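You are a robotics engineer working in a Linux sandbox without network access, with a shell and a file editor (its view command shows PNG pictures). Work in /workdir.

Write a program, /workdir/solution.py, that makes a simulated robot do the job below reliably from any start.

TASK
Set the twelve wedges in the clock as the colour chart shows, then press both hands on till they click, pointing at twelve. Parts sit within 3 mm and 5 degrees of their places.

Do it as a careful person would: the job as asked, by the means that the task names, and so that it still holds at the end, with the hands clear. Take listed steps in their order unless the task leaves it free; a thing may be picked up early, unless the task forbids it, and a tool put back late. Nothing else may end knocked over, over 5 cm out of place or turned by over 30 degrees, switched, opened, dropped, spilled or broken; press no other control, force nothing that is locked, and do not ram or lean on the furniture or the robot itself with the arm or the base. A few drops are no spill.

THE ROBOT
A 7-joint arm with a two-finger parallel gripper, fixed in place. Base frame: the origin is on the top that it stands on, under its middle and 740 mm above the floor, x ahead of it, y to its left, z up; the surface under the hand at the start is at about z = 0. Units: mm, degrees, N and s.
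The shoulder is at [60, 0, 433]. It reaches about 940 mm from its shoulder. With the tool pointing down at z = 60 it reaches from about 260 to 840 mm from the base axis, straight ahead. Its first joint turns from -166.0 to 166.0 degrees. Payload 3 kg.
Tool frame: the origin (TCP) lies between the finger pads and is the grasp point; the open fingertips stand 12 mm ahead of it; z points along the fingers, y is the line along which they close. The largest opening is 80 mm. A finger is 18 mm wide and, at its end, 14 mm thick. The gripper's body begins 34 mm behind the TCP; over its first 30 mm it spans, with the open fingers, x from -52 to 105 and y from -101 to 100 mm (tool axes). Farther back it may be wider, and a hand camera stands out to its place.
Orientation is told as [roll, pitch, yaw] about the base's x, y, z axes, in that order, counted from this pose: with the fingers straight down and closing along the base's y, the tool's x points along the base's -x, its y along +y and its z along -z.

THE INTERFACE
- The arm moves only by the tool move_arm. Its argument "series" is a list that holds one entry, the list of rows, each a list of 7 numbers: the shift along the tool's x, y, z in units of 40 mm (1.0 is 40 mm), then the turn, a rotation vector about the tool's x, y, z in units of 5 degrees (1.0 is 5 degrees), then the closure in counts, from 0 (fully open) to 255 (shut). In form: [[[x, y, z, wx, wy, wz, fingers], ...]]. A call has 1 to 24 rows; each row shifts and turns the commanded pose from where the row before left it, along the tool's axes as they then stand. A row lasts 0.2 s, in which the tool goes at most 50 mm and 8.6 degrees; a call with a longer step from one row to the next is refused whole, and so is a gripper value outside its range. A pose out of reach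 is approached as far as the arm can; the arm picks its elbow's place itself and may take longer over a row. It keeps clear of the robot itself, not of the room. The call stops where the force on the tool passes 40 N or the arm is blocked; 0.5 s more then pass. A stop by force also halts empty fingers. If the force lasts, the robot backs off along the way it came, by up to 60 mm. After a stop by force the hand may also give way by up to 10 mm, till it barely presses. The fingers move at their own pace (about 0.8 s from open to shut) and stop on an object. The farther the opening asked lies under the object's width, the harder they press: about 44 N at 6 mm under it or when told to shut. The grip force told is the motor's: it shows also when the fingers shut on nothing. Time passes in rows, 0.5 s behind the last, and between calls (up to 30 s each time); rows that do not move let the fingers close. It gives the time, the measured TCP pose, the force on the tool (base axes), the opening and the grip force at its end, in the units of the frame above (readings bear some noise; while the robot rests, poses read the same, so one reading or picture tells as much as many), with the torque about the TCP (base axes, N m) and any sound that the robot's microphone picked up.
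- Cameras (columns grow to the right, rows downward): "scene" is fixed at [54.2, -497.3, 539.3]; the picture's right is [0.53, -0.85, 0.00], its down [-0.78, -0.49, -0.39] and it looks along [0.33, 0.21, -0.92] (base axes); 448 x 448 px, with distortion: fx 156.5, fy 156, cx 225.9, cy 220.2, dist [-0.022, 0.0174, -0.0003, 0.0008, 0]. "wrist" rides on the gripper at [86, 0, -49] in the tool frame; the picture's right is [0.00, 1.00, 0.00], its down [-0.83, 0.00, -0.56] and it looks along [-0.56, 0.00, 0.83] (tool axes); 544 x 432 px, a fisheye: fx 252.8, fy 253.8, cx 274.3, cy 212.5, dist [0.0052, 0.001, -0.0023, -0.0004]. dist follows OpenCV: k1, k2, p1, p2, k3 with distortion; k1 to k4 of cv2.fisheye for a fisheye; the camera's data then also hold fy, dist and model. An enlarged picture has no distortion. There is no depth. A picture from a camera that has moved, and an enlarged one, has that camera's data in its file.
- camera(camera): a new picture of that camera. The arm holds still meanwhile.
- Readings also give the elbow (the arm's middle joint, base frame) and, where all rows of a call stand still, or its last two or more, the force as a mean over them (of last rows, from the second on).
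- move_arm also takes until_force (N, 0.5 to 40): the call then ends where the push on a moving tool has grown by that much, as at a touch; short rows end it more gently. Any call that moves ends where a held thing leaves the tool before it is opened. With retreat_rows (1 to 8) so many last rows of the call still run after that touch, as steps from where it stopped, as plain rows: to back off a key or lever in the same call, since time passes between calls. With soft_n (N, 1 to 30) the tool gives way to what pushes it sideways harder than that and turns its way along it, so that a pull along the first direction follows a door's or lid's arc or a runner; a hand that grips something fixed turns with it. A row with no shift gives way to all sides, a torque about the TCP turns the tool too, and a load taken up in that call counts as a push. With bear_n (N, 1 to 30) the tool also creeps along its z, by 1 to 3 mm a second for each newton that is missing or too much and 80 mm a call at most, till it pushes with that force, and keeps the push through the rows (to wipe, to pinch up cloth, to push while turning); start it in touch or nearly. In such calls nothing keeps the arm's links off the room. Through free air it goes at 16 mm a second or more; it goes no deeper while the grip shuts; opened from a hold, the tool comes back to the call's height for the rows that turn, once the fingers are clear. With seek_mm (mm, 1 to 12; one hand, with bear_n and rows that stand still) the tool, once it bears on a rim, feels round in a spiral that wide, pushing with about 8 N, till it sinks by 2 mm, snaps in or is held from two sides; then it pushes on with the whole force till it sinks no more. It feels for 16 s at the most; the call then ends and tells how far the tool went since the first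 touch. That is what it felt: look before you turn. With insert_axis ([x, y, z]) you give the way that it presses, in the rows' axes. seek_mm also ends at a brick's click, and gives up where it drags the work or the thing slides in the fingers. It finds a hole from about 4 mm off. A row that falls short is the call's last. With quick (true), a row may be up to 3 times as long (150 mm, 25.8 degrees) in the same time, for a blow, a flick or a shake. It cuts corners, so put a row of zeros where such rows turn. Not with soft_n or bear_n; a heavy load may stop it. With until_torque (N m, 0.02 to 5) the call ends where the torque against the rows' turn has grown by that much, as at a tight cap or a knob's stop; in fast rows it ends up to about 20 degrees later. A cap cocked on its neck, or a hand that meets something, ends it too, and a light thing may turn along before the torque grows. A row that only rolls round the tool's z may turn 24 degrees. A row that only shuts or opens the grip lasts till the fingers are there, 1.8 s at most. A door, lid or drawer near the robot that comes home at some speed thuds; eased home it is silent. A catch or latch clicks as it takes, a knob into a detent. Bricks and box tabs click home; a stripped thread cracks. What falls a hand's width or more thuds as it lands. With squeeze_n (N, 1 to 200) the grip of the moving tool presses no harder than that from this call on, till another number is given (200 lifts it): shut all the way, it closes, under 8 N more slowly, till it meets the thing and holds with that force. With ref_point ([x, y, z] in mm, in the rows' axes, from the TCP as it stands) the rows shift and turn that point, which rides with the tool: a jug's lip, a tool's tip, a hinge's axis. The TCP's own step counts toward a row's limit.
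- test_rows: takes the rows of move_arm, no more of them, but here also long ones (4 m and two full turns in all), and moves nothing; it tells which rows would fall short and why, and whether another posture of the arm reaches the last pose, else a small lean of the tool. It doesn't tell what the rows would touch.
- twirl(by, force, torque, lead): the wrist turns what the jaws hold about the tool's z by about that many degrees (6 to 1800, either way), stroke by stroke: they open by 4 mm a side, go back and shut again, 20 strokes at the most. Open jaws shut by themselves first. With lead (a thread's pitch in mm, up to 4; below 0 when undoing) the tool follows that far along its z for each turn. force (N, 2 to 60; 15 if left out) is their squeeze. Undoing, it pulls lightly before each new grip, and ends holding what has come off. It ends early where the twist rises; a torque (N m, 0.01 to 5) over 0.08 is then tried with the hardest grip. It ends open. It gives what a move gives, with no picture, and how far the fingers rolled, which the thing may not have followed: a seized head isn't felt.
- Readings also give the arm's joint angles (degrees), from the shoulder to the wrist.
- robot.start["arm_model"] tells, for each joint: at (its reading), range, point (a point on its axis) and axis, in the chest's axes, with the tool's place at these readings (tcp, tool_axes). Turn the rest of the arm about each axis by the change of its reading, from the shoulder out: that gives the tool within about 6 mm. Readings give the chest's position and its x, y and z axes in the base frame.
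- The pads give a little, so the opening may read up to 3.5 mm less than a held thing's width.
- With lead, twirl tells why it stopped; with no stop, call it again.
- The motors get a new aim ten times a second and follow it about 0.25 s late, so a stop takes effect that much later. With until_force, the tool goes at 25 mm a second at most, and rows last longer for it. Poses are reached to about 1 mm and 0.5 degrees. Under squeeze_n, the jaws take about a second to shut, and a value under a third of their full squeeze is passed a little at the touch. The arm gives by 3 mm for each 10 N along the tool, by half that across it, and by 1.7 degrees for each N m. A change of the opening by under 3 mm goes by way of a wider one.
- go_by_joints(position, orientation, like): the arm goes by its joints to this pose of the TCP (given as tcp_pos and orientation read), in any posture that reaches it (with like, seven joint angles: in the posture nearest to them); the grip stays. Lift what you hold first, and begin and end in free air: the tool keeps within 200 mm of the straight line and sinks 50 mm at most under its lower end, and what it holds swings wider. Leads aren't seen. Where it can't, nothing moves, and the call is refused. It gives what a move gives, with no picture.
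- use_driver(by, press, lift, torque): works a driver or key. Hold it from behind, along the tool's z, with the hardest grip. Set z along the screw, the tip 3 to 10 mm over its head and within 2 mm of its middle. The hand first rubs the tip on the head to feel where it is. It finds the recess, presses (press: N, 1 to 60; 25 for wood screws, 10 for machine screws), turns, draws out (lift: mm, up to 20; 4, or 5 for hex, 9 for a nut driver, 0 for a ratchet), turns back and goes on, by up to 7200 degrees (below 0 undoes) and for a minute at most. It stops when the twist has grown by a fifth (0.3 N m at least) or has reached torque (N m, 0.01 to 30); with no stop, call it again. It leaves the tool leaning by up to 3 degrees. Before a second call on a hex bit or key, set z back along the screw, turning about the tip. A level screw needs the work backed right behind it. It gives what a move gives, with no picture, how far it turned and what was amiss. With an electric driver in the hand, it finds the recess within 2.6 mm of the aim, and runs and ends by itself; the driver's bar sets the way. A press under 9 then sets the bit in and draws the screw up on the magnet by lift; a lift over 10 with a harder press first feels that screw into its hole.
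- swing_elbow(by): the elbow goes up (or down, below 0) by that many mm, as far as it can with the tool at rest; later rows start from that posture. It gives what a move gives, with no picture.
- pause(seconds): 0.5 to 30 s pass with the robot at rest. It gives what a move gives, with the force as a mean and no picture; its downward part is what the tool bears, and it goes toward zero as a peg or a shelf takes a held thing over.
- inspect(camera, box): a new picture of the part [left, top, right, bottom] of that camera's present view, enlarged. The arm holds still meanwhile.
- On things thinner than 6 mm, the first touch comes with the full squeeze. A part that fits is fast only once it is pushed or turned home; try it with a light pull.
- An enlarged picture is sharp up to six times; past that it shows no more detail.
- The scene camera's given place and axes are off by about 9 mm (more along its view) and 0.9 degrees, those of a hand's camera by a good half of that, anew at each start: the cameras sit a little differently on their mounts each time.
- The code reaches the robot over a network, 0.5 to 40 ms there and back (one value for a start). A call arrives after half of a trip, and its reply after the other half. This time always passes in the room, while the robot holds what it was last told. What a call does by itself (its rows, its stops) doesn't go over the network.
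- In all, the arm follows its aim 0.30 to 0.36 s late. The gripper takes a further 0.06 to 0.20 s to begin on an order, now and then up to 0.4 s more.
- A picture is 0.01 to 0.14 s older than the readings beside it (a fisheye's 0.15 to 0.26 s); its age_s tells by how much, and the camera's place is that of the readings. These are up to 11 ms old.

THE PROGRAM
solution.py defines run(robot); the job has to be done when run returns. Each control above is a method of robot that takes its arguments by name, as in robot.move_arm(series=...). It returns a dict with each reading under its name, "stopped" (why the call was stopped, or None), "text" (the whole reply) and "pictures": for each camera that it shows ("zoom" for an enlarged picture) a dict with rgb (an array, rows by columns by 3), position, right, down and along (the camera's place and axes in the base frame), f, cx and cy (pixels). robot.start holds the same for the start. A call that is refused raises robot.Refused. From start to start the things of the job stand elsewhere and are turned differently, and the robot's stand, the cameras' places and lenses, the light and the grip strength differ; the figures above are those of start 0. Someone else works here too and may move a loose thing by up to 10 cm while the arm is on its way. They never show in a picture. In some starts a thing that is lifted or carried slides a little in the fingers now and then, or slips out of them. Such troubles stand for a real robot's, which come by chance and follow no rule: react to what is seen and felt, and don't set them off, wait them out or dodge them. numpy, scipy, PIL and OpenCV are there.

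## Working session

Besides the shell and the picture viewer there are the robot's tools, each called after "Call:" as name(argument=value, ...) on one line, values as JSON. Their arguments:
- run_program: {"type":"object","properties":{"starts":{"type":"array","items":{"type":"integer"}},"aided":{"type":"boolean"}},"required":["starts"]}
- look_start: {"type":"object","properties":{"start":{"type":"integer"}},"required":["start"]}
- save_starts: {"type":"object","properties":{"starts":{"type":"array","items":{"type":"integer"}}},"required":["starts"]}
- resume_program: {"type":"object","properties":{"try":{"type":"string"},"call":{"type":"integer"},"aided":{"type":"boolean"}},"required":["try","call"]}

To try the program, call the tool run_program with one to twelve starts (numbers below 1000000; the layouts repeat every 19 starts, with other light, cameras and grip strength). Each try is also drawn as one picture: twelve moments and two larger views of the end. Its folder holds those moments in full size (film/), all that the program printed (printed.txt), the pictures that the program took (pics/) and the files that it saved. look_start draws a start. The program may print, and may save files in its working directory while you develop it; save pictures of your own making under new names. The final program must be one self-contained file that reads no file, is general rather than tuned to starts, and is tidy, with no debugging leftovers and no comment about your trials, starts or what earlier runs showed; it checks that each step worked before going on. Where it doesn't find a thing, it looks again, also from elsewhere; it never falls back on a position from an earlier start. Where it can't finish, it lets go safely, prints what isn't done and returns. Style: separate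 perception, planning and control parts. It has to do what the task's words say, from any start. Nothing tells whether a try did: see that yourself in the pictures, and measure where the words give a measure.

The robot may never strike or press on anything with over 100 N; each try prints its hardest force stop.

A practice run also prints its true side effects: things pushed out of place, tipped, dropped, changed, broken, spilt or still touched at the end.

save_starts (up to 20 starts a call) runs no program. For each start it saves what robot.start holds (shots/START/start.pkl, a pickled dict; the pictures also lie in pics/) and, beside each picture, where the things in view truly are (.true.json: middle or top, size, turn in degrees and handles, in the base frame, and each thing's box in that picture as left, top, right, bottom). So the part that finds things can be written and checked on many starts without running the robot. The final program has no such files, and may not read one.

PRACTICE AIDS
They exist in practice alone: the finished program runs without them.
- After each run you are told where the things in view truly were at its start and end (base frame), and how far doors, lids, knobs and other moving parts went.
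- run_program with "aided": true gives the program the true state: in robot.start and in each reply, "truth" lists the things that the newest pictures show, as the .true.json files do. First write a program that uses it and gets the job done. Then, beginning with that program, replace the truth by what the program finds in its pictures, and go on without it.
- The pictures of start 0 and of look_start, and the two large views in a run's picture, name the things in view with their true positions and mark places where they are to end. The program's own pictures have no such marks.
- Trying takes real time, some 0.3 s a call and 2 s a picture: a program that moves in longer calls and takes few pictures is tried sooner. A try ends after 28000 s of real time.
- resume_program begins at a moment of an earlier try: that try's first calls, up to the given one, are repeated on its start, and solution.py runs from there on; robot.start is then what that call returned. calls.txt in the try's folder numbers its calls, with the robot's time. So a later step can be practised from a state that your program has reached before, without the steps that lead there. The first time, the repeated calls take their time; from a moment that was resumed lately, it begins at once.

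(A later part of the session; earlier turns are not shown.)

```bash
cd /workdir && cat src/10_geometry.py
```

```text
"""Sets the twelve wedges of the clock as the colour chart shows and presses both hands on.

The file has four parts: geometry (frames, solids, the shapes of the things), perception
(pictures to poses and colours), planning (postures, clearances, grips, paths) and control
(the arm's moves and the job itself). Lengths are in mm, angles in degrees, poses are 4 x 4.
"""
import contextlib
import itertools
from collections import Counter
from dataclasses import dataclass, field, replace
from functools import cached_property, lru_cache

import cv2
import numpy as np
from scipy import ndimage
from scipy.optimize import linear_sum_assignment, minimize
from scipy.spatial import ConvexHull
from scipy.spatial.transform import Rotation

# ======================================================================================
# Geometry
# ======================================================================================

X, Y, Z = np.eye(3)


def unit(vectors):
    return vectors / (np.linalg.norm(vectors, axis=-1, keepdims=True) + 1e-12)


def dot(a, b):
    return np.einsum("...i,...i->...", a, b)


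def turn(axis, degrees):
    """Rotation matrix about a unit axis."""
    return cv2.Rodrigues(np.radians(degrees) * np.asarray(axis, float))[0]


def rotation_vector(matrix):
    return Rotation.from_matrix(matrix).as_rotvec(degrees=True)


def angle_between(a, b):
    return float(np.degrees(np.arccos(np.clip(dot(unit(a), unit(b)), -1, 1))))


def frame(rotation=np.eye(3), origin=(0, 0, 0)):
    pose = np.eye(4)
    pose[:3, :3], pose[:3, 3] = rotation, origin
    return pose


def level_frame(x, y, z, yaw):
    return frame(turn(Z, yaw), (x, y, z))


def inverse(pose):
    return frame(pose[:3, :3].T, -pose[:3, :3].T @ pose[:3, 3])


def apply(pose, points):
    return np.asarray(points) @ pose[:3, :3].T + pose[:3, 3]


def shifted(pose, offset):
    return frame(pose[:3, :3], pose[:3, 3] + offset)


def nudge(twist):
    """The small pose made of a shift (mm) and a rotation vector (radians)."""
    return frame(cv2.Rodrigues(np.array(twist[3:], float))[0], twist[:3])


def twist_of(pose):
    return np.r_[pose[:3, 3], np.radians(rotation_vector(pose[:3, :3]))]


def blend(a, b, share):
    """The pose that lies the given share of the way from a to b."""
    return a @ nudge(share * twist_of(inverse(a) @ b))


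def is_near(a, b, distance, degrees):
    error = inverse(a) @ b
    return np.linalg.norm(error[:3, 3]) < distance and np.linalg.norm(rotation_vector(error[:3, :3])) < degrees


def circle(radius, count=24):
    angles = np.arange(count) * 2 * np.pi / count
    return radius * np.c_[np.cos(angles), np.sin(angles)]


def at_height(points, z):
    points = np.asarray(points, float)
    return np.concatenate([points, np.full(points.shape[:-1] + (1,), z)], axis=-1)


class Solid:
    """A convex body."""

    def __init__(self, corners, planes=None):
        self.corners = np.asarray(corners, float)
        if planes is None:
            planes = np.unique(ConvexHull(self.corners).equations.round(5), axis=0)
        self.planes = planes

    @classmethod
    def box(cls, xs, ys, zs):
        return cls(list(itertools.product(xs, ys, zs)))

    @classmethod
    def prism(cls, polygon, bottom, top):
        return cls(np.r_[at_height(polygon, bottom), at_height(polygon, top)])

    def placed(self, pose):
        normals = self.planes[:, :3] @ pose[:3, :3].T
        planes = np.c_[normals, self.planes[:, 3] - normals @ pose[:3, 3]]
        return Solid(apply(pose, self.corners), planes)

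    def grown(self, by):
        return Solid(self.corners, self.planes - [0, 0, 0, by])

    def distance(self, points):
        """A lower bound of each point's distance; below zero inside."""
        return (self.planes[:, :3] @ points.T + self.planes[:, 3:]).max(axis=0)

    def hides(self, eye, points):
        """For each point, whether the body lies between it and the eye."""
        height = self.planes[:, :3] @ eye + self.planes[:, 3]
        rate = self.planes[:, :3] @ (points - eye).T
        rate[np.abs(rate) < 1e-9] = 1e-9
        crossing = -height[:, None] / rate
        enter = np.where(rate < 0, crossing, 0).max(axis=0)
        leave = np.where(rate > 0, crossing, 1).min(axis=0)
        return np.maximum(enter, 0) < np.minimum(leave, 1)

    def skin(self, spacing):
        """Points spread over the surface."""
        points = []
        for triangle in self.corners[ConvexHull(self.corners).simplices]:
            longest = np.linalg.norm(triangle - np.roll(triangle, 1, axis=0), axis=1).max()
            n = int(np.ceil(longest / spacing))
            shares = [(i, j, n - i - j) for i in range(n + 1) for j in range(n + 1 - i)]
            points.append(np.array(shares) @ triangle / n)
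        points = np.concatenate([self.corners] + points)
        on_edge = (np.abs(points @ self.planes[:, :3].T + self.planes[:, 3]) < 0.01).sum(axis=1)
        points = points[np.argsort(-on_edge, kind="stable")]
        return points[np.unique(np.round(points / spacing), axis=0, return_index=True)[1]]


class Outline:
    """Points along the edges of a thing, by which it is matched with pictures.

    Each point has its edge's direction, the normals of the two faces that meet there, the
    edge's rounding, a weight for where it bounds the thing in the picture (rim), one for where
    it runs across it (crease), and whether the picture is darker on its outer side (shade).
    """

    def __init__(self, table):
        self.table = np.asarray(table, float).reshape(-1, 16)
        self.points, self.along, self.first, self.second = np.split(self.table[:, :12], 4, axis=1)
        self.rounding, self.rim, self.crease, self.shade = self.table[:, 12:].T

    def __add__(self, other):
        return Outline(np.r_[self.table, other.table])

    def placed(self, pose, weight=1.0):
        axes = [v @ pose[:3, :3].T for v in (self.along, self.first, self.second)]
        rest = self.table[:, 12:] * [1, weight, weight, 1]
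        return Outline(np.hstack([apply(pose, self.points), *axes, rest]))

    @classmethod
    def line(cls, a, b, first, second, spacing, rounding=0.0, rim=1.0, crease=1.0, shade=0.0):
        count = max(1, round(np.linalg.norm(b - a) / spacing) - 1)
        return cls([[*(a + share * (b - a)), *unit(b - a), *first, *second, rounding, rim, crease, shade]
                    for share in np.arange(1, count + 1) / (count + 1)])

    @classmethod
    def loop(cls, polygon, z, face, spacing, **style):
        """The edges of a level face that looks up (face 1) or down (-1); corners go anticlockwise."""
        corners = at_height(polygon, z)
        return sum((cls.line(a, b, face * Z, unit(np.cross(b - a, Z)), spacing, **style)
                    for a, b in zip(corners, np.roll(corners, -1, axis=0))), cls([]))

    @classmethod
    def prism(cls, polygon, bottom, top, spacing, smooth=False, **style):
        edges = cls.loop(polygon, top, 1, spacing, **style) + cls.loop(polygon, bottom, -1, spacing, **style)
        sides = unit(np.cross(at_height(np.roll(polygon, -1, axis=0) - polygon, 0), Z))
        style = dict(style, crease=0.0) if smooth else style
        for corner, before, after in zip(polygon, np.roll(sides, 1, axis=0), sides):
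            edges += cls.line(np.r_[corner, bottom], np.r_[corner, top], before, after, spacing, **style)
        return edges


def trapezoid(near, far, near_half, far_half):
    return np.array([[near, -near_half], [far, -far_half], [far, far_half], [near, near_half]])


@dataclass(eq=False)
class Shape:
    """A kind of part: its solids, its outline, and the rotations that leave it unchanged."""
    name: str
    solids: list
    outline: Outline
    middle: np.ndarray
    symmetries: tuple = (np.eye(4),)

    def __post_init__(self):
        self.corners = np.concatenate([solid.corners for solid in self.solids])


# A wedge's origin is its middle, with x from the narrow end to the wide one.
WEDGE_LENGTH, WEDGE_HEIGHT, WEDGE_NARROW, WEDGE_WIDE = 43.7, 22.0, 19.4, 35.6
WEDGE_FACE = trapezoid(-WEDGE_LENGTH / 2, WEDGE_LENGTH / 2, WEDGE_NARROW / 2, WEDGE_WIDE / 2)
WEDGE = Shape("wedge", [Solid.prism(WEDGE_FACE, -11, 11)],
              Outline.prism(trapezoid(-20.85, 20.85, 8.87, 16.6), -10, 10, 3.0, rounding=1.0, crease=0.5),
              np.zeros(3), (np.eye(4), frame(turn(X, 180))))

# A clock hand's origin is the middle of its hub's underside, with x along the blade.
HUB_RADIUS, HUB_HEIGHT, HUB_BEVEL, BLADE_HEIGHT = 9.0, 12.0, 0.4, 1.9


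def clock_hand(name, shoulder, half_width, tip, top_ring):
    blade = np.array([[8.3, -3.0], [shoulder, -half_width], [tip, 0], [shoulder, half_width], [8.3, 3.0]])
    outline = (Outline.prism(circle(HUB_RADIUS - HUB_BEVEL), 0, HUB_HEIGHT, 2.0, smooth=True, crease=0.2)
               + Outline.loop(circle(top_ring, 16), HUB_HEIGHT, 1, 3.0, rim=0.2, crease=0.2)
               + Outline.prism(blade, 0, BLADE_HEIGHT, 2.0, crease=0.0))
    solids = [Solid.prism(circle(HUB_RADIUS, 12), 0, HUB_HEIGHT), Solid.prism(blade, 0, BLADE_HEIGHT)]
    return Shape(name, solids, outline, HUB_HEIGHT / 2 * Z)


HOUR_HAND = clock_hand("hour hand", 25.0, 6.25, 35.6, 4.2)
MINUTE_HAND = clock_hand("minute hand", 34.4, 4.0, 48.6, 7.0)

# The dial's origin is on the table under its post, with x towards twelve.
HOURS = range(1, 13)
DIAL_RADIUS, DIAL_FACE, POCKET_FLOOR, POCKET_RADIUS, NUMERAL_RADIUS = 128.0, 26.0, 20.0, 92.95, 56.0
NUT_TOP, SLEEVE_TOP, PIN_TOP = 29.0, 41.0, 50.0
DIAL_BODY = Solid.prism(circle(DIAL_RADIUS + 1), 0, DIAL_FACE)
DIAL_POST = Solid.prism(circle(4.2, 8), DIAL_FACE, PIN_TOP)
DIAL_RIM = Outline.loop(circle(DIAL_RADIUS - 1.1, 90), DIAL_FACE, 1, 9.0, rim=0.3, crease=0.0)
POCKET_RIM = Outline.loop(trapezoid(70.66, 115.2, 10.3, 18.23)[::-1], DIAL_FACE, 1, 4.0, shade=1.0)
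POST_OUTLINE = (Outline.prism(circle(4.0, 16), NUT_TOP, SLEEVE_TOP, 2.0, smooth=True, crease=0.3)
                + Outline.prism(circle(2.0, 12), SLEEVE_TOP, PIN_TOP, 2.0, smooth=True, crease=0.0))


def hour_frame(hour):
    return level_frame(0, 0, 0, -30 * hour)


def pocket_seat(hour):
    """Where the wedge of that hour belongs, in the dial's frame."""
    return hour_frame(hour) @ frame(origin=(POCKET_RADIUS, 0, POCKET_FLOOR + WEDGE_HEIGHT / 2))


# The chart is a propped card. Its origin is on the table under its middle; its printed side faces -y.
CHART_BODY = Solid([[x, y, z] for x in (-210, 210) for y, z in ((-97, 0), (-97, 4), (53, 265), (60, 265), (97, 0))])
CHART_FACE = frame(turn(X, 60), (0, -20.5, 132.5))
CHART_DIAL = CHART_FACE @ level_frame(-69.5, -17.5, 0, 90)
CHART_OUTLINE = sum((Outline.loop(trapezoid(67, 110.5, 10.7, 17.7), 0, 1, 7.0).placed(CHART_DIAL @ hour_frame(hour))
                     for hour in HOURS), Outline.loop(trapezoid(-210, 210, 150, 150), 0, 1, 15.0).placed(CHART_FACE))

BOARD_HEIGHT, CLUTTER_HEIGHT = 8.0, 65.0

# The robot's own stand, in the base frame, and its hand, in the tool frame.
PLATE = Solid.box((-230, 145), (-129, 215), (65, 100))
PEDESTAL = Solid.prism(circle(111), 0, 65)
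COLUMN = Solid.prism(circle(74) + (60, 0), 100, 520)
POLE = Solid.prism(circle(30, 8) + (-185, 178), 100, 1200)
STAND = [PLATE, PEDESTAL, COLUMN, POLE]
DOWN = np.diag([-1.0, 1.0, -1.0])
LENS, LENS_AXIS = np.array([86.0, 0.0, -49.0]), unit(np.array([-0.56, 0.0, 0.83]))
WIDEST_GAP, FINGERTIP = 80.0, 12.0
PALM = Solid([[sx * x, sy * y, z] for sx in (-1, 1) for sy in (-1, 1)
              for x, y, z in ((18, 60, -34), (13, 101, -34), (31, 60, -75), (22, 102, -75), (31, 60, -100), (22, 102, -100))])
GRIPPER_BODY = [PALM, Solid.box((-52, 0), (-15, 15), (-90, -45)), Solid.box((0, 106), (-15, 15), (-85, -43)),
                Solid.prism(circle(45, 12), -215, -100), Solid.box((-30, 30), (-92, 102), (-135, -100)),
                Solid.box((-30, 30), (-70, 0), (-170, -135))]


def finger_solids(gap):
    solids = []
    for side in (-1, 1):
        def ring(half_width, thickness, z):
            return [[x, side * (gap / 2 + y), z] for x in (-half_width, half_width) for y in (0, thickness)]
        solids += [Solid(ring(9, 14, FINGERTIP) + ring(9, 14, -6)),
                   Solid(ring(9, 14, -6) + ring(14, 21, -15) + ring(14, 26, -34))]
    return solids
```

```bash
cd /workdir && sed -n 1,400p src/20_perception.py
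```

```text
# ======================================================================================
# Perception
# ======================================================================================

TABLE_COLOUR = np.array([0.82, 1.0, 0.86])
WOOD_BRIGHTNESS, CHART_TAN = 1.6, 1.68  # against the table's green in the same light
GAMMA, CLIPPED = 2.2, 200  # a value this high may have been cut off
POINTS_PER_EDGE, RIM_INSET = 8, 0.25
SURE = 0.8  # the score from which a part's pose is beyond doubt


class Camera:
    """What is learnt about the wrist camera: its true place on the mount, its lens and its colour cast."""

    def __init__(self):
        self.mount = np.eye(4)
        self.lens = np.zeros(3)  # errors of the principal point and of the focal length, in focal lengths
        self.balance = np.ones(3)


class Colours:
    """A picture's pixels sorted into table, wood and the rest. `light` is 1 for the lit table's green."""

    def __init__(self, rgb):
        rgb = cv2.GaussianBlur(np.asarray(rgb, np.float32), (0, 0), 0.8)
        self.hue, self.saturation, value = cv2.split(cv2.cvtColor(rgb + 2, cv2.COLOR_RGB2HSV))
        self.table = self.within(108, 160) & (self.saturation > 0.1) & (self.saturation < 0.31)
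        self.wood = self.within(28, 44) & (self.saturation > 0.27) & (self.saturation < 0.55)
        levels = np.r_[value[self.table], value[self.wood] / WOOD_BRIGHTNESS]
        self.exposure = np.percentile(levels, 60) if len(levels) > 500 else 128.0
        self.light = value / self.exposure
        self.table &= self.light > 0.3
        self.wood &= self.light > 0.55
        self.ground_light = (self.light * (self.table + self.wood / WOOD_BRIGHTNESS)).astype(np.float32)
        shade = self.within(44, 160) & (self.saturation > 0.12) & (self.saturation < 0.42) & (self.light < 1.15)
        self.other = ~(self.table | self.wood | shade)
        self.paper = (self.saturation < 0.16) & (self.light > 0.8) & ~self.table

    def within(self, low, high):
        return (self.hue - low) % 360 < high - low


def balance_on_table(views, camera):
    """Takes the colour cast out by the table's known green."""
    rgb = np.concatenate([view.rgb[view.open_pixels] for view in views]) + 2
    tint = np.log(rgb / rgb[:, 1:2])
    green = np.log(TABLE_COLOUR)
    for width in (0.2, 0.12, 0.08, 0.06):
        near = np.abs(tint - green).max(axis=1) < width
        near &= tint[:, 0] + tint[:, 2] < -0.2
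        green = np.median(tint[near], axis=0) if near.any() else green
    camera.balance = TABLE_COLOUR / np.exp(green)


class View:
    """One picture, with the solids that are known to stand in its way."""

    def __init__(self, picture, camera, screens=()):
        axes = np.c_[picture["right"], picture["down"], picture["along"]]
        self.told = frame(Rotation.from_matrix(axes).as_matrix(), picture["position"])
        self.camera, self.screens = camera, list(screens)
        self.rgb = np.asarray(picture["rgb"], np.float32)
        self.fisheye = np.asarray(picture["dist"], float) if picture.get("model") == "fisheye" else None
        self.told_focal = np.array([picture["f"], picture.get("fy", picture["f"])])
        self.told_centre = np.array([picture["cx"], picture["cy"]]) - (0 if self.fisheye is None else 0.5)

    @property
    def focal(self):
        return self.told_focal * (1 + self.camera.lens[2])

    @property
    def centre(self):
        return self.told_centre + self.told_focal * self.camera.lens[:2]

    @property
    def pose(self):
        return self.told @ self.camera.mount

    @property
    def eye(self):
        return self.pose[:3, 3]

    def project(self, points):
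        local = apply(inverse(self.pose), points)
        if self.fisheye is None:
            return local[..., :2] / np.maximum(local[..., 2:], 1e-3) * self.focal + self.centre
        aside = np.linalg.norm(local[..., :2], axis=-1, keepdims=True) + 1e-9
        angle = np.arctan2(aside, local[..., 2:])
        bent = angle * np.polyval(np.r_[self.fisheye[::-1], 1], np.minimum(angle, 1.3) ** 2)
        return local[..., :2] * bent / aside * self.focal + self.centre

    def rays(self, pixels):
        plane = (np.asarray(pixels, float) - self.centre) / self.focal
        if self.fisheye is not None:
            bent = np.linalg.norm(plane, axis=-1, keepdims=True) + 1e-9
            angle = bent / np.polyval(np.r_[self.fisheye[::-1], 1], bent ** 2)
            plane = plane * np.tan(np.minimum(angle, 1.5)) / bent
        return unit(at_height(plane, 1.0)) @ self.pose[:3, :3].T

    def meet_level(self, pixels, z):
        rays = self.rays(pixels)
        return self.eye + rays * (z - self.eye[2]) / np.minimum(rays[..., 2:], -0.05)

    def shows(self, points, border=3, screens=()):
        """For each point, whether it lies in the picture and behind no known solid."""
        pixels = self.project(points)
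        seen = ((pixels > border) & (pixels < np.array(self.rgb.shape[1::-1]) - 1 - border)).all(axis=1)
        if self.fisheye is not None:
            seen &= np.linalg.norm((pixels - self.centre) / self.focal, axis=1) < 1.04
        eye = self.eye
        for solid in [*self.screens, *screens]:
            if seen.any():
                seen[seen] = ~solid.hides(eye, points[seen])
        return seen

    @cached_property
    def colours(self):
        return Colours(self.rgb * self.camera.balance)

    @cached_property
    def open_pixels(self):
        """Mask of the pixels that look past the robot."""
        rows, columns = self.rgb.shape[:2]
        pixels = np.stack(np.meshgrid(np.arange(1.5, columns, 4), np.arange(1.5, rows, 4)), axis=-1)
        seen = self.shows(self.eye + 1500 * self.rays(pixels.reshape(-1, 2)), border=0).reshape(pixels.shape[:2])
        return np.pad((cv2.resize(seen.astype(np.float32), (columns, rows)) > 0.9)[1:-1, 1:-1], 1)

    def pixels_behind(self, solids):
        """Mask of the pixels that the solids cover."""
        mask = np.zeros(self.rgb.shape[:2], np.uint8)
        for solid in solids:
            corners = solid.corners
            points = np.concatenate([corners * (1 - share) + corner * share
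                                     for corner in corners[::len(corners) // 12 + 1] for share in (0, 0.25, 0.5)])
            points = points[dot(unit(points - self.eye), self.pose[:3, 2]) > 0.2]
            if len(points) > 2:
                cv2.fillConvexPoly(mask, cv2.convexHull(self.project(points).round().astype(np.int32)), 1)
        return mask > 0

    def sample(self, image, points):
        """The image's values where the points appear."""
        pixels = self.project(points).astype(np.float32)
        rows = pixels.reshape(len(pixels), -1, 2)
        values = [cv2.remap(image, rows[i:i + 30000], None, cv2.INTER_LINEAR, borderMode=cv2.BORDER_REPLICATE)
                  for i in range(0, len(rows), 30000)]
        return np.concatenate(values).reshape(pixels.shape[:-1] + image.shape[2:])


def robot_screens(tool, gap):
    """The parts of the robot that can hide things from the wrist camera."""
    hand = [PALM.grown(2), *(finger.grown(1) for finger in finger_solids(gap))]
    return [solid.placed(tool) for solid in hand] + [solid.grown(4) for solid in STAND]


# ---- Matching outlines with pictures -------------------------------------------------

@dataclass
class Trace:
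    """An outline as found in one picture: the picture's edge lies `gap` from each point along `normal`."""
    points: np.ndarray
    normal: np.ndarray
    gap: np.ndarray
    weight: np.ndarray
    contrast: np.ndarray
    pixel: np.ndarray
    is_rim: np.ndarray

    def slopes(self, pose):
        """How the gaps close as the outline shifts and turns in the axes of that pose."""
        normal = self.normal @ pose[:3, :3]
        return np.c_[normal, np.cross(apply(inverse(pose), self.points), normal)]

    @property
    def noise(self):
        return 0.1 + 0.6 * self.pixel

    @property
    def agreement(self):
        return self.contrast / (1 + (self.gap / (0.3 + self.pixel)) ** 4)


def trace_outline(view, outline, reach, screens=()):
    """Searches the picture for the edge that lies within `reach` of each visible point of the outline."""
    rays = unit(outline.points - view.eye)
    facing = -np.c_[dot(outline.first, rays), dot(outline.second, rays)]
    most, least, glossy = facing.max(axis=1), facing.min(axis=1), outline.rounding > 0
    is_rim = (most > 0) & (least <= 0.15 * glossy)
    is_crease = ~is_rim & ((least > 0.15) | (outline.shade > 0))
    normal = np.cross(outline.along, rays)
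    weight = np.minimum(2 * np.linalg.norm(normal, axis=1), 1) * (is_rim * outline.rim + is_crease * outline.crease)
    outward = unit(sum(face * (2 - face[:, 2:]) for face in (outline.first, outline.second)))
    # A glossy face seen at a slant mirrors the ground, and a lower edge lies in its own shadow.
    weight *= np.where(glossy, np.clip((most - 0.1) / 0.25, 0, 1) * (1 + 0.4 * np.minimum(outward[:, 2], 0)), 1)
    normal = unit(normal) * np.sign(dot(normal, np.where(outline.shade[:, None] > 0, outline.second, outward)))[:, None]
    points = outline.points + outline.rounding[:, None] * np.where(is_rim[:, None], normal, outward)
    keep = weight > 0.05
    keep[keep] = view.shows(points[keep], screens=screens)
    points, normal, weight = points[keep], normal[keep], weight[keep]
    if not keep.any():
        return Trace(points, normal, *[weight] * 5)

    pixel = np.linalg.norm(points - view.eye, axis=1) / view.focal[0]
    step = np.maximum(np.maximum(0.5 * pixel, 0.08), reach / 12)
    offsets = step[:, None] * np.arange(-17, 18)
    across = points[:, None] + offsets[..., None] * normal[:, None]
    aside = outline.along[keep][:, None] * np.maximum(pixel, 0.4)[:, None, None]
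    profile = view.sample(view.rgb, np.stack([across - aside, across, across + aside], axis=1)).mean(axis=1)
    slope = 5 * ndimage.gaussian_filter1d(profile, 2.0, axis=1, order=1, mode="nearest")
    strength = np.where(outline.shade[keep, None] > 0, -slope.sum(axis=2) / 3 ** 0.5, np.linalg.norm(slope, axis=2))
    is_peak = (strength >= np.roll(strength, 1, axis=1)) & (strength > np.roll(strength, -1, axis=1))
    nearness = np.exp(-0.5 * (offsets / np.maximum(reach, 2 * pixel)[:, None]) ** 2)
    merit = is_peak * np.sqrt(np.maximum(strength, 0)) * nearness
    row, best = np.arange(len(points)), merit[:, 3:-3].argmax(axis=1) + 3
    before, peak, after = (strength[row, best + i] for i in (-1, 0, 1))
    fine = np.clip(0.5 * (before - after) / np.minimum(before - 2 * peak + after, -1e-6), -0.5, 0.5)
    contrast = (merit[row, best] > 0) * peak ** 2 / (peak ** 2 + 12.0 ** 2)
    return Trace(points, normal, offsets[row, best] + fine * step, weight, contrast, pixel, is_rim[keep])


def solve_robustly(slopes, traces, reach, stiffness, strain):
    """The step that closes the traces' gaps, outliers aside, against springs that are strained already."""
    gap, noise = (np.concatenate([getattr(t, name) for t in traces]) for name in ("gap", "noise"))
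    weight = np.concatenate([t.weight * t.contrast for t in traces]) / noise ** 2
    scale = np.maximum(reach / 3, 0.7 * noise)
    step = np.zeros(len(stiffness))
    for width in (3, 2, 1, 1):
        w = weight / (1 + ((gap - slopes @ step) / (width * scale)) ** 2) ** 2
        step = np.linalg.solve(slopes.T * w @ slopes + np.diag(stiffness), slopes.T @ (w * gap) - stiffness * strain)
    return step


def springs(shifts, turns):
    """Stiffnesses for a pose that is known to so many mm and degrees along its own axes."""
    return np.r_[np.broadcast_to(shifts, 3), np.radians(np.broadcast_to(turns, 3))] ** -2.0


@dataclass
class Fit:
    """A pose, the share of the outline that the pictures confirm, and how many points were in view."""
    pose: np.ndarray
    score: float
    count: float


def fit_outline(views, outline, pose, reaches, stiffness=springs(10, 20), own=(), screens=()):
    """Moves an outline onto the edges in the pictures; `own` are solids that move with it and hide parts of it.

    Shine on a rounded edge makes a whole rim look a little inset, so that inset is solved for too.
    The points of one edge share their error, so the springs count for as many of them.
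    """
    start, stiffness = pose, POINTS_PER_EDGE * np.r_[stiffness, RIM_INSET ** -2]

    def traces_at(reach):
        placed = outline.placed(pose)
        hiding = [*screens, *(solid.placed(pose).grown(-0.6) for solid in own)]
        return [trace_outline(view, placed, reach, hiding) for view in views]

    for reach in reaches:
        traces = traces_at(reach)
        slopes = np.concatenate([np.c_[t.slopes(pose), t.is_rim] for t in traces])
        pose = pose @ nudge(solve_robustly(slopes, traces, reach, stiffness, np.r_[twist_of(inverse(start) @ pose), 0])[:6])
    traces = traces_at(0.5)
    count = sum(t.weight.sum() for t in traces)
    return Fit(pose, sum((t.weight * t.agreement).sum() for t in traces) / max(count, 1e-6), count)


def fit_part(views, shape, pose, reaches, stiffness=springs(20, 40), screens=(), axes=np.eye(3)):
    """Fits a part's outline. The springs act at its middle, along the given axes."""
    pivot = frame(axes, apply(pose, shape.middle))
    offset = inverse(pivot) @ pose
    own = [solid.placed(offset) for solid in shape.solids] if len(shape.solids) > 1 else ()
    fit = fit_outline(views, shape.outline.placed(offset), pivot, reaches, stiffness, own, screens)
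    return Fit(fit.pose @ offset, fit.score, fit.count)


# ---- The dial ------------------------------------------------------------------------

def dial_outline(fitted=()):
    """The dial's edges, with those of the parts that are fitted to it."""
    outline = DIAL_RIM if any(part.shape is not WEDGE for part in fitted) else DIAL_RIM + POST_OUTLINE
    for hour in set(HOURS) - {part.hour for part in fitted}:
        outline += POCKET_RIM.placed(hour_frame(hour))
    for part in fitted:
        outline += part.shape.outline.placed(part.on_dial, weight=0.15)
    return outline


def fit_dial(views, dial, fitted, screens, reaches=(2.5, 1.5, 1, 0.6)):
    own = [solid.placed(part.on_dial) for part in fitted for solid in part.shape.solids] + [DIAL_BODY.grown(-1.5)]
    return fit_outline(views, dial_outline(fitted), dial, reaches, springs((20, 20, 0.01), (0.001, 0.001, 10)), own, screens)


def calibrate_on_dial(views, camera, dial):
    """Finds the camera's true mount and lens, together with the dial, from views taken all round it."""
    outline = dial_outline()
    stiffness = np.r_[springs((30, 30, 0.001), (0.001, 0.001, 10)), springs(8, 1), np.array([0.003, 0.003, 0.01]) ** -2]
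    for reach in (6, 5, 4, 3, 2, 1.5, 1, 1, 0.7, 0.7):
        traces = [trace_outline(view, outline.placed(dial), reach) for view in views]
        slopes = []
        for trace, view in zip(traces, views):
            by_mount, local = trace.slopes(view.pose), apply(inverse(view.pose), trace.points)
            by_lens = np.c_[by_mount[:, :2] * local[:, 2:], dot(by_mount[:, :2], local[:, :2])]
            slopes.append(np.c_[trace.slopes(dial), -by_mount, by_lens])
        strain = np.r_[0, 0, dial[2, 3], 0, 0, 0, twist_of(camera.mount), camera.lens]
        step = solve_robustly(np.concatenate(slopes), traces, reach, stiffness, strain)
        dial, camera.mount = dial @ nudge(step[:6]), camera.mount @ nudge(step[6:12])
        camera.lens = camera.lens + step[12:]
    return fit_outline(views, outline, dial, ())


def find_dial(views, screens, around=None):
    """The dial, up to whole hours: twelve evenly spaced patches in a disc of wood. None if there is none."""
    def face_shade(view):
        light = np.where(view.colours.wood, view.colours.light, 0.01).astype(np.float32)
        size = int(30 * view.focal[0] / view.eye[2]) | 1
        shade = np.log(light / cv2.dilate(light, np.ones((size, size), np.uint8)))
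        return [np.where(view.colours.wood, np.maximum(shade, -0.5), -0.5), view.colours.wood]

    plan = PlanView(views, DIAL_FACE, face_shade, screens, around)
    shade, wood = plan.layers
    x, y = np.meshgrid(*[np.arange(-43, 44) * plan.CELL] * 2)
    radius, wave = np.hypot(x, y), np.exp(12j * np.arctan2(y, x))

    def mean_over(layer, region, factor=1.0):
        return cv2.filter2D(layer, -1, (region * factor / region.sum()).astype(np.float32))

    pockets = (radius > 75) & (radius < 111)
    shade = np.where(plan.seen, shade + 0.25, 0).astype(np.float32)
    response = -mean_over(shade, pockets, wave.real) - 1j * mean_over(shade, pockets, wave.imag)
    merit = np.abs(response) * mean_over(wood, radius < 45) * mean_over(wood, (radius > 117) & (radius < 125))
    best = np.unravel_index(merit.argmax(), merit.shape)
    if merit[best] < 0.015:
        return None
    return level_frame(*plan.points[best][:2], 0, np.degrees(np.angle(response[best])) / 12)


def turned_to_twelve(views, dial):
    """The dial's frame turned by whole hours so that its numerals read right."""
    scale, half = 3, 210
    numerals = np.zeros((2 * half, 2 * half), np.uint8)
    for hour in HOURS:
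        (width, height), _ = cv2.getTextSize(str(hour), cv2.FONT_HERSHEY_SIMPLEX, 1.55, 5)
        up, left = apply(hour_frame(hour), NUMERAL_RADIUS * scale * X)[:2]
        corner = int(half - left - width / 2), int(half - up + height / 2)
        cv2.putText(numerals, str(hour), corner, cv2.FONT_HERSHEY_SIMPLEX, 1.55, 255, 5)
    left, up = np.meshgrid(*[(half - np.arange(2 * half)) / scale] * 2)
    ring = np.abs(np.hypot(left, up) - NUMERAL_RADIUS) < 11
    wanted = cv2.GaussianBlur(numerals.astype(np.float32), (0, 0), scale)[ring]
    face = at_height(np.c_[up[ring], left[ring]], DIAL_FACE)
    matches = np.zeros(12)
    for view in views:
        grey = view.rgb[..., 0] + 2
        size = int(5 * view.focal[0] / (view.eye[2] - DIAL_FACE)) | 1
        ink = 1 - grey / cv2.morphologyEx(grey, cv2.MORPH_CLOSE, np.ones((size, size), np.uint8))
        ink = cv2.GaussianBlur(ink * view.open_pixels, (0, 0), size / 5)
        matches += [view.sample(ink, apply(dial @ hour_frame(hour), face)) @ (wanted - wanted.mean()) for hour in HOURS]
    return dial @ hour_frame(HOURS[matches.argmax()])


# ---- The table and what stands on it -------------------------------------------------

class PlanView:
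    """Layers made from several pictures, laid on one level and averaged."""
    CELL = 3.0

    def __init__(self, views, z, layers_of, screens=(), around=None):
        low, high = ((-450, -1150), (1150, 1150)) if around is None else (around[:2] - 330, around[:2] + 330)
        self.points = at_height(np.stack(np.meshgrid(*map(np.arange, low, high, [self.CELL] * 2)), axis=-1), z)
        total, weights = 0.0, 1e-6
        for view in views:
            clear = view.open_pixels & ~view.pixels_behind(screens)
            values = view.sample(np.dstack([clear, *layers_of(view)]).astype(np.float32), self.points)
            weight = (values[..., 0] > 0.99) * (500 / np.linalg.norm(self.points - view.eye, axis=-1)) ** 4
            total, weights = total + weight[..., None] * values[..., 1:], weights + weight
        self.layers = list(np.moveaxis(total / weights[..., None], -1, 0).astype(np.float32))
        self.seen = weights > 1e-3

    def opened(self, mask, width):
        disc = cv2.getStructuringElement(cv2.MORPH_ELLIPSE, (int(width / self.CELL) | 1,) * 2)
        return cv2.morphologyEx(mask.astype(np.uint8), cv2.MORPH_OPEN, disc) > 0

    def patches(self, mask, least_area):
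        """The convex outlines of the mask's patches, the largest first."""
        count, labels, stats, _ = cv2.connectedComponentsWithStats(mask.astype(np.uint8))
        areas = stats[:, cv2.CC_STAT_AREA] * self.CELL ** 2
        return [cv2.convexHull(self.points[labels == i][:, :2].astype(np.float32))[:, 0]
                for i in sorted(range(1, count), key=lambda i: -areas[i]) if areas[i] > least_area]

    def inside(self, polygon, by):
        solid = Solid.prism(polygon, -1000, 1000)
        return solid.distance(self.points.reshape(-1, 3)).reshape(self.seen.shape) < -by


def find_table(views):
    """The outline of the table's top, or None."""
    plan = PlanView(views, 0, lambda view: [view.colours.table])
    patches = plan.patches(plan.opened(plan.layers[0] > 0.5, 12), 60000)
    return cv2.approxPolyDP(np.concatenate([cv2.convexHull(np.concatenate(patches))]), 10, True)[:, 0] if patches else None
```

```bash
cd /workdir && sed -n 400,760p src/20_perception.py
```

```text
def chart_likeness(views, poses):
    """How well the pictures show a tan dial with coloured patches on white card at each pose."""
    tan = apply(CHART_DIAL, at_height(np.r_[circle(42, 5), circle(98)[1::2]], 0))
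    patches = apply(CHART_DIAL, at_height(circle(92, 12), 0))
    paper = apply(CHART_FACE, at_height([(x, y) for x in (-195, 55, 198) for y in (-138, 100)]
                                        + [(68, -20), (198, -20), (-150, -138), (10, -138), (-70, 112)], 0))
    ahead = at_height([(x, -115) for x in np.linspace(-190, 190, 5)], 4)
    groups = np.repeat(np.arange(4), [len(tan), len(patches), len(paper), len(ahead)])
    points = np.einsum("pij,nj->pni", poses[:, :3, :3], np.r_[tan, patches, paper, ahead]) + poses[:, None, :3, 3]
    normals = poses[:, :3, :3] @ CHART_FACE[:3, 2]
    total = np.zeros(len(poses))
    for view in views:
        colours = view.colours
        wanted = np.dstack([colours.wood, colours.other & ~colours.paper, colours.paper, colours.table | colours.wood])
        votes = view.sample(((wanted - 0.6) * view.open_pixels[..., None]).astype(np.float32), points)
        faces_us = dot(normals, unit(view.eye - points[:, 0])) > 0.25
        total += faces_us * votes[:, np.arange(len(groups)), groups].mean(axis=1)
    return total


def find_chart(views, table, least_score):
    """The chart's pose, or None."""
    plan = PlanView(views, CHART_DIAL[2, 3], lambda view: [view.colours.wood])
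    likely = (cv2.blur(plan.layers[0], (15, 15)) > 0.45) & plan.inside(table, 30)
    spots = plan.points[::6, ::6][likely[::6, ::6]]
    middle = frame(origin=CHART_DIAL[:3, 3] * [1, 1, 0])
    poses = np.array([level_frame(x, y, 0, np.degrees(np.arctan2(y, x)) - 90 + yaw) @ inverse(middle)
                      for x, y, _ in spots for yaw in range(-75, 76, 15)]).reshape(-1, 4, 4)
    if not len(poses):
        return None
    steps = np.array([middle @ level_frame(x, y, 0, yaw) @ inverse(middle)
                      for x, y, yaw in itertools.product((-4, 0, 4), (-4, 0, 4), (-3, 0, 3))])
    fits = []
    for pose in poses[np.argsort(-chart_likeness(views, poses))[:5]]:
        for _ in range(6):
            pose = pose @ steps[chart_likeness(views, pose @ steps).argmax()]
        fits.append(fit_chart(views, pose))
    best = max(fits, key=lambda fit: fit.score * min(fit.count, 200))
    return best.pose if best.score > least_score and best.count > 100 else None


def fit_chart(views, pose):
    views = [view for view in views if apply(inverse(pose @ CHART_FACE), view.eye)[2] > 80]
    if not views:
        return Fit(pose, 0.0, 0.0)
    return fit_outline(views, CHART_OUTLINE, pose, (8, 6, 4, 3, 2), springs((50, 50, 0.01), (0.001, 0.001, 25)))


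def read_chart(views, chart):
    """The colours of the chart's patches from one to twelve, against the tan beside them; None if one is not in view."""
    colours = []
    for hour in HOURS:
        place = chart @ CHART_DIAL @ hour_frame(hour)
        patch = apply(place, at_height(circle(6, 6) + (92, 0), 0))
        beside = apply(place, at_height([(x, side * 0.268 * x) for x in (90, 100, 110) for side in (-1, 1)], 0))
        showing = [view for view in views if view.shows(np.r_[patch, beside]).all()
                   and dot(place[:3, 2], unit(view.eye - patch[0])) > 0.3]
        if not showing:
            return None
        view = max(showing, key=lambda view: view.focal[0] / np.linalg.norm(view.eye - patch[0]))
        rgb = view.rgb * view.camera.balance
        colours.append(np.median(view.sample(rgb, patch), axis=0) * CHART_TAN / view.sample(rgb, beside).mean())
    return np.array(colours)


def find_boards(views, table, screens):
    plan = PlanView(views, BOARD_HEIGHT, lambda view: [view.colours.wood], screens)
    wood = plan.opened((plan.layers[0] > 0.5) & plan.inside(table, 10), 9)
    boxes = [cv2.minAreaRect(patch) for patch in plan.patches(wood, 12000)]
    return [Solid.prism(cv2.boxPoints((middle, np.add(size, 5), angle)), -10, BOARD_HEIGHT)
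            for middle, size, angle in boxes]


def find_clutter_and_spots(views, table, screens):
    """The solids of the large things that are no part of the job, and the spots where small things lie."""
    def stands_out(view):
        light = view.colours.light.astype(np.float32)
        dark = light < 0.55 * cv2.morphologyEx(light, cv2.MORPH_CLOSE, np.ones((11, 11), np.uint8))
        return [view.colours.other | dark]

    plan = PlanView(views, 14, stands_out, screens)
    odd = plan.layers[0] * plan.inside(table, 40)
    large = plan.opened(odd > 0.5, 60)
    clutter = []
    for patch in plan.patches(large, 5000):
        patch = cv2.approxPolyDP(patch, 3, True)[:, 0]
        crown = patch.mean(axis=0) + 0.75 * (patch - patch.mean(axis=0))
        clutter.append(Solid(np.r_[at_height(patch, 0), at_height(patch, 25), at_height(crown, CLUTTER_HEIGHT)]))
    odd = cv2.GaussianBlur(odd * ~ndimage.binary_dilation(large, iterations=3), (0, 0), 6 / plan.CELL)
    peaks = (odd == ndimage.maximum_filter(odd, 13)) & (odd > 0.3) & (np.linalg.norm(plan.points, axis=-1) < 980)
    return clutter, list(plan.points[peaks][np.argsort(-odd[peaks])])


# ---- Wedges and hands ----------------------------------------------------------------

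HUE_BANDS = ((-12, 11), (11, 31), (31, 62), (80, 135), (160, 205), (205, 250), (250, 305), (305, 348))


@dataclass
class Blob:
    """A patch that may be a part: its middle ray, its area (mm2), its darker parts' light and the planes that touch it."""
    view: View
    ray: np.ndarray
    area: float
    light: float
    normals: np.ndarray


@dataclass(eq=False)
class Part:
    shape: Shape
    pose: np.ndarray
    score: float = 1.0
    colour_costs: np.ndarray = None
    hour: int = 0
    on_dial: np.ndarray = None

    @property
    def middle(self):
        return apply(self.pose, self.shape.middle)

    @property
    def solids(self):
        return [solid.placed(self.pose) for solid in self.shape.solids]

    @property
    def name(self):
        return f"wedge {self.hour}" if self.shape is WEDGE else self.shape.name


def find_blobs(view, screens):
    """Patches that are neither table nor wood: taken whole, split by colour, and joined across narrow gaps."""
    colours = view.colours
    free = view.open_pixels & ~view.pixels_behind(screens)
    fringe = ndimage.binary_dilation(~free, iterations=2)
    vivid = colours.saturation > 0.2
    kinds = [free, colours.light < 0.5, ~vivid & (colours.light < 1.1), ~vivid & (colours.light > 0.8)]
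    kinds += [vivid & colours.within(*band) for band in HUE_BANDS]
    pixel = np.linalg.norm(view.meet_level(np.array(view.rgb.shape[1::-1]) / 2, 20) - view.eye) / view.focal[0]
    disc, wide_disc = (cv2.getStructuringElement(cv2.MORPH_ELLIPSE, (max(3, int(mm / pixel) | 1),) * 2) for mm in (2.2, 4.5))
    headings, blobs, taken = circle(1, 16), [], []
    for kind, bridge in [(kind, np.ones((2, 2))) for kind in kinds] + [(free, wide_disc)]:
        mask = cv2.morphologyEx((colours.other & free & kind).astype(np.uint8), cv2.MORPH_CLOSE, bridge)
        count, labels, stats, middles = cv2.connectedComponentsWithStats(cv2.morphologyEx(mask, cv2.MORPH_OPEN, disc))
        for i in range(1, count):
            size = np.linalg.norm(view.meet_level(middles[i], 20) - view.eye) / view.focal[0]
            area = stats[i, cv2.CC_STAT_AREA] * size ** 2
            if not 120 < area < 2600 or any(np.abs(stats[i, :4] - box).max() * size < 2 for box in taken):
                continue
            patch = labels == i
            if (patch & fringe).sum() * size > 40:
                continue
            taken.append(stats[i, :4])
            hull = cv2.convexHull(np.argwhere(patch)[:, ::-1].astype(np.int32))[:, 0]
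            touch = hull[(headings @ hull.T).argmax(axis=1)]
            normals = unit(np.cross(view.rays(touch + headings[:, ::-1] * [-1, 1]), view.rays(touch)))
            middle = view.rays((hull.max(axis=0) + hull.min(axis=0)) / 2)
            normals *= -np.sign(normals @ middle)[:, None]
            blobs.append(Blob(view, middle, area, float(np.percentile(colours.light[patch], 25)), normals))
    return blobs


def crossing(a, b):
    """The point where two blobs' rays pass each other, and by how much they miss."""
    lengths = np.linalg.lstsq(np.c_[a.ray, -b.ray], b.view.eye - a.view.eye, rcond=None)[0]
    on_a, on_b = a.view.eye + lengths[0] * a.ray, b.view.eye + lengths[1] * b.ray
    return (on_a + on_b) / 2, np.linalg.norm(on_a - on_b)


@lru_cache(maxsize=None)
def attitudes():
    """Rotations spread over all ways to lie."""
    heights = np.linspace(1, -1, 200)
    leans = Rotation.from_euler("yz", np.c_[np.arccos(heights), 2.39996 * np.arange(200)]).as_matrix()
    return np.array([lean @ turn(Z, spin) for lean in leans for spin in range(0, 360, 15)])


def likely_poses(shape, blobs, count):
    """Distinct poses in which the shape best fills the planes that touch the blobs."""
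    normals = np.concatenate([blob.normals for blob in blobs])
    limits = np.concatenate([blob.normals @ blob.view.eye for blob in blobs])
    rotations = attitudes()
    room = limits - ((normals @ rotations).reshape(-1, 3) @ shape.corners.T).max(axis=1).reshape(len(rotations), -1)
    origins = room @ np.linalg.pinv(normals).T
    misfit = np.sqrt(np.abs(room - origins @ normals.T) + 0.3).mean(axis=1)
    upright = rotations[:, 2, 2] > 0.999
    poses = []
    for turn_index in range(count):
        best = (misfit + (100 * ~upright if turn_index < 2 else 0)).argmin()
        poses.append(frame(rotations[best], origins[best]))
        for symmetry in shape.symmetries:
            likeness = np.einsum("nij,ij->n", rotations, rotations[best] @ symmetry[:3, :3])
            misfit[(likeness > 1 + 2 * np.cos(np.radians(25))) & (upright | (turn_index >= 2))] = np.inf
    return poses


def upright_form(shape, pose):
    return max((pose @ symmetry for symmetry in shape.symmetries), key=lambda form: form[2, 2])


def levelled(shape, pose):
    """The pose turned so that the part's lowest face is level, and the angle that this takes."""
    normals = (shape.solids[0].planes[:, :3] if shape is WEDGE else np.array([Z, -Z])) @ pose[:3, :3].T
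    normal, middle = normals[normals[:, 2].argmin()], apply(pose, shape.middle)
    tilt = angle_between(normal, -Z)
    return frame(turn(unit(np.cross(normal, -Z)), tilt), middle) @ shifted(pose, -middle), tilt


def height_off_support(shape, pose, dial):
    """How far the part's lowest point is above the nearest height at which it could rest there."""
    levels = [0, BOARD_HEIGHT]
    if np.linalg.norm(pose[:2, 3] - dial[:2, 3]) < DIAL_RADIUS + 15:
        levels += [POCKET_FLOOR, DIAL_FACE] + ([] if shape is WEDGE else [NUT_TOP, SLEEVE_TOP])
    return min(apply(pose, shape.corners)[:, 2].min() - np.array(levels), key=abs)


def fit_resting(views, shape, pose, dial, screens, play=10.0):
    """Refits a part that lies about, give or take `play`: flat on its support if the pictures allow that."""
    reaches = (2, 1.2, 0.7)
    free = fit_part(views, shape, pose, reaches, springs(play, 2 * play), screens)
    flat, tilt = levelled(shape, free.pose)
    height = height_off_support(shape, flat, dial)
    if tilt < 8 and abs(height) < 3:
        fit = fit_part(views, shape, shifted(flat, -height * Z), reaches, springs((5, 5, 0.01), (0.01, 0.01, 10)), screens)
        if fit.score > free.score - (0.15 if tilt < 3 else 0.06):
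            return fit
    return free


def plausibility(shape, fit, dial):
    """The fit's score, less a penalty where the part would float, sink into the table or lie in an unusual way."""
    afloat = max(abs(height_off_support(shape, fit.pose, dial)) - 2, 0)
    return fit.score - min(0.04 * afloat, 0.2) - 0.03 * (upright_form(shape, fit.pose)[2, 2] < 0.7)


def match_part(views, blobs, hands, dial, screens):
    """The wedge, or the one of these hands, that best explains blobs seen from different places; or None."""
    def best_first(fits):
        return sorted(fits, key=lambda found: -plausibility(*found, dial))

    shapes = [WEDGE] if max(blob.area for blob in blobs) > 450 else []
    if max(blob.area for blob in blobs) < 900 and min(blob.light for blob in blobs) < 0.7:
        shapes += hands
    fits = best_first((shape, fit_part(views, shape, pose, (3, 2, 1.2), screens=screens))
                      for shape in shapes for pose in likely_poses(shape, blobs, 7))
    fits = best_first((shape, fit_resting(views, shape, fit.pose, dial, screens)) for shape, fit in fits[:3])
    if not fits or fits[0][1].count < 25 or plausibility(*fits[0], dial) < 0.65:
        return None
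    shape, fit = fits[0]
    score = min(plausibility(shape, fit, dial), 1 if shown_twice(views, shape, fit.pose) else SURE - 0.1)
    return Part(shape, upright_form(shape, fit.pose), score)


def shown_twice(views, shape, pose, screens=()):
    return sum(view.shows(apply(pose, shape.corners), screens=screens).all() for view in views) >= 2


def find_parts(views, dial, screens, known, doubtful):
    """The parts, other than the known ones, that two of the pictures show; with the doubtful ones that none betters."""
    blobs = [find_blobs(view, screens) for view in views]
    pairs = [(*crossing(a, b), a, b) for first, second in itertools.combinations(blobs, 2)
             for a in first for b in second if 0.4 < a.area / b.area < 2.5]
    pairs = [pair for pair in pairs if pair[1] < 7 and -2 < pair[0][2] < 75]
    hands = [hand for hand in (HOUR_HAND, MINUTE_HAND) if not any(part.shape is hand for part in known)]
    found, tried = list(doubtful), []
    for point, _, a, b in sorted(pairs, key=lambda pair: pair[1] - min(pair[2].area, pair[3].area) / 300):
        settled = [*known, *(part for part in found if part.score >= SURE)]
        if (any(solid.distance(point[None])[0] < 6 for part in settled for solid in part.solids)
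                or sum(np.linalg.norm(point - other) < 15 for other in tried) >= 4):
            continue
        tried.append(point)
        part = match_part(views, (a, b), hands, dial, [*screens, *(solid for other in settled for solid in other.solids)])
        if part and not any(overlap(part, other) for other in known):
            rivals = [other for other in found if overlap(part, other)]
            if all(part.score > rival.score for rival in rivals):
                found = [other for other in found if other not in rivals] + [part]
    return found


def overlap(a, b):
    return any(solid.distance(np.r_[[one.middle], apply(one.pose, (one.shape.corners + one.shape.middle) / 2)]).min() < 0
               for one, other in ((a, b), (b, a)) for solid in other.solids)


def face_colours(view, wedge, screens):
    """For each face in view: its colour against the light round about, its clipped channels, and whether it looks up."""
    levels = view.sample(view.colours.ground_light, wedge.middle + at_height(np.r_[circle(38), circle(50)], -WEDGE_HEIGHT / 2))
    level = np.percentile(levels[levels > 0.3], 70) if (levels > 0.3).sum() > 8 else 1.0
    body = wedge.solids[0]
    for plane in body.planes:
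        corners = body.corners[np.abs(body.corners @ plane[:3] + plane[3]) < 0.1]
        middle = corners.mean(axis=0)
        points = np.r_[corners + middle, (corners + 3 * middle) / 2] / 2
        seen = view.shows(points, screens=screens)
        if seen.sum() > 3 and plane[:3] @ unit(view.eye - middle) > 0.3:
            rgb = np.median(view.sample(view.rgb, points[seen]), axis=0)
            yield rgb * view.camera.balance / (view.colours.exposure * level), rgb > CLIPPED, plane[2] > 0.7


def face_costs(rgb, clipped, looks_up, wanted):
    """How unlikely each wanted colour is to look like this, over all the light and glare that such a face may get."""
    light, glare = (grid.reshape(-1, 1) for grid in np.meshgrid(np.exp(np.linspace(-3.5, 1, 46)), np.linspace(0, 1.9, 39) ** 2))
    if looks_up:
        shaded = 0.03 * (light > 0.25) * (light < 1)
        odds, noise = (np.exp(-0.5 * (np.log(light) / 0.25) ** 2) + shaded) * np.exp(-glare / 0.7), 0.06
    else:
        odds, noise = np.exp(-0.5 * (np.log(light / 0.2) / 0.6) ** 2 - glare / 0.1), 0.13
    errors = (light * wanted[:, None] ** GAMMA + glare) ** (1 / GAMMA) - rgb
    errors = np.where(clipped, np.minimum(errors, 0), errors) / noise
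    return -np.log(np.exp(-0.5 * dot(errors, errors)) @ odds[:, 0] / odds.sum() + 1e-4 * 3 ** clipped.sum())


def weigh_colours(views, wedge, screens, wanted):
    """Adds what the pictures that show the wedge in its present place say against each wanted colour."""
    costs = np.zeros(len(wanted)) if wedge.colour_costs is None else wedge.colour_costs
    for view in views:
        if fit_part([view], WEDGE, wedge.pose, (), screens=screens).score > 0.5:
            costs = costs + sum(face_costs(*face, wanted) for face in face_colours(view, wedge, screens))
    wedge.colour_costs = costs - costs.min()


def match_colours(wedges):
    """For each wedge, the hour whose colour it has, each hour used once. Of too many, the most doubtful get 0."""
    costs, hours = [wedge.colour_costs - 100 * wedge.score for wedge in wedges], [0] * len(wedges)
    for row, column in zip(*linear_sum_assignment(np.reshape(costs, (len(wedges), len(HOURS))))):
        hours[row] = HOURS[column]
    return hours


def fit_held(view, shape, tool, in_hand, skew):
    """Where a part sits in the fingers, which hold it square to within `skew` degrees.

    One picture tells little of depth, so the part is taken to have moved no more than the picture demands:
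    hardly at all, else by sliding, tilting or rolling in the fingers, and only then in any way that the pads allow.
    """
    def fit_from(x=0, z=0, tilt=0, roll=0, across=0.25, swing=0.7, looseness=1):
        start = tool @ frame(turn(Y, tilt), (x, 0, z)) @ in_hand @ frame(turn(Z, roll))
        stiffness = springs((across, 0.3, 6), (looseness * skew, swing, looseness * skew))
        return fit_part([view], shape, start, (3, 2, 1.2, 0.8, 0.5), stiffness, axes=tool[:3, :3])

    def merit(fit):
        """A pose that hides edges from the camera gains nothing by that."""
        return fit.score * min(fit.count / max(0.92 * unmoved.count, 1), 1)

    best = unmoved = fit_from()
    slid = [dict(z=z, looseness=2) for z in (0, 4, 8, 12)]
    tilted = [dict(z=z, tilt=tilt, swing=3, looseness=2) for z in (0, 4, 8) for tilt in (-5, 5)]
    rolled = [dict(z=z, roll=roll, swing=2, looseness=5) for z in (0, 4) for roll in range(-30, 31, 5) if shape is not WEDGE]
    turned = [dict(x=x, z=z, tilt=tilt, across=4, swing=12, looseness=4)
              for x in (-6, 0, 6) for z in (0, 5, 10) for tilt in (0, -12, 12, -25, 25)]
    for starts, good_enough, gain in ((slid, 0.84, 0.05), (tilted + rolled, 0.8, 0.15), (turned, 0.62, 0.15)):
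        if best.score < good_enough:
            other = max((fit_from(**start) for start in starts), key=merit)
            best = other if merit(other) > merit(best) + gain else best
    return Fit(inverse(tool) @ best.pose, best.score, best.count)
```

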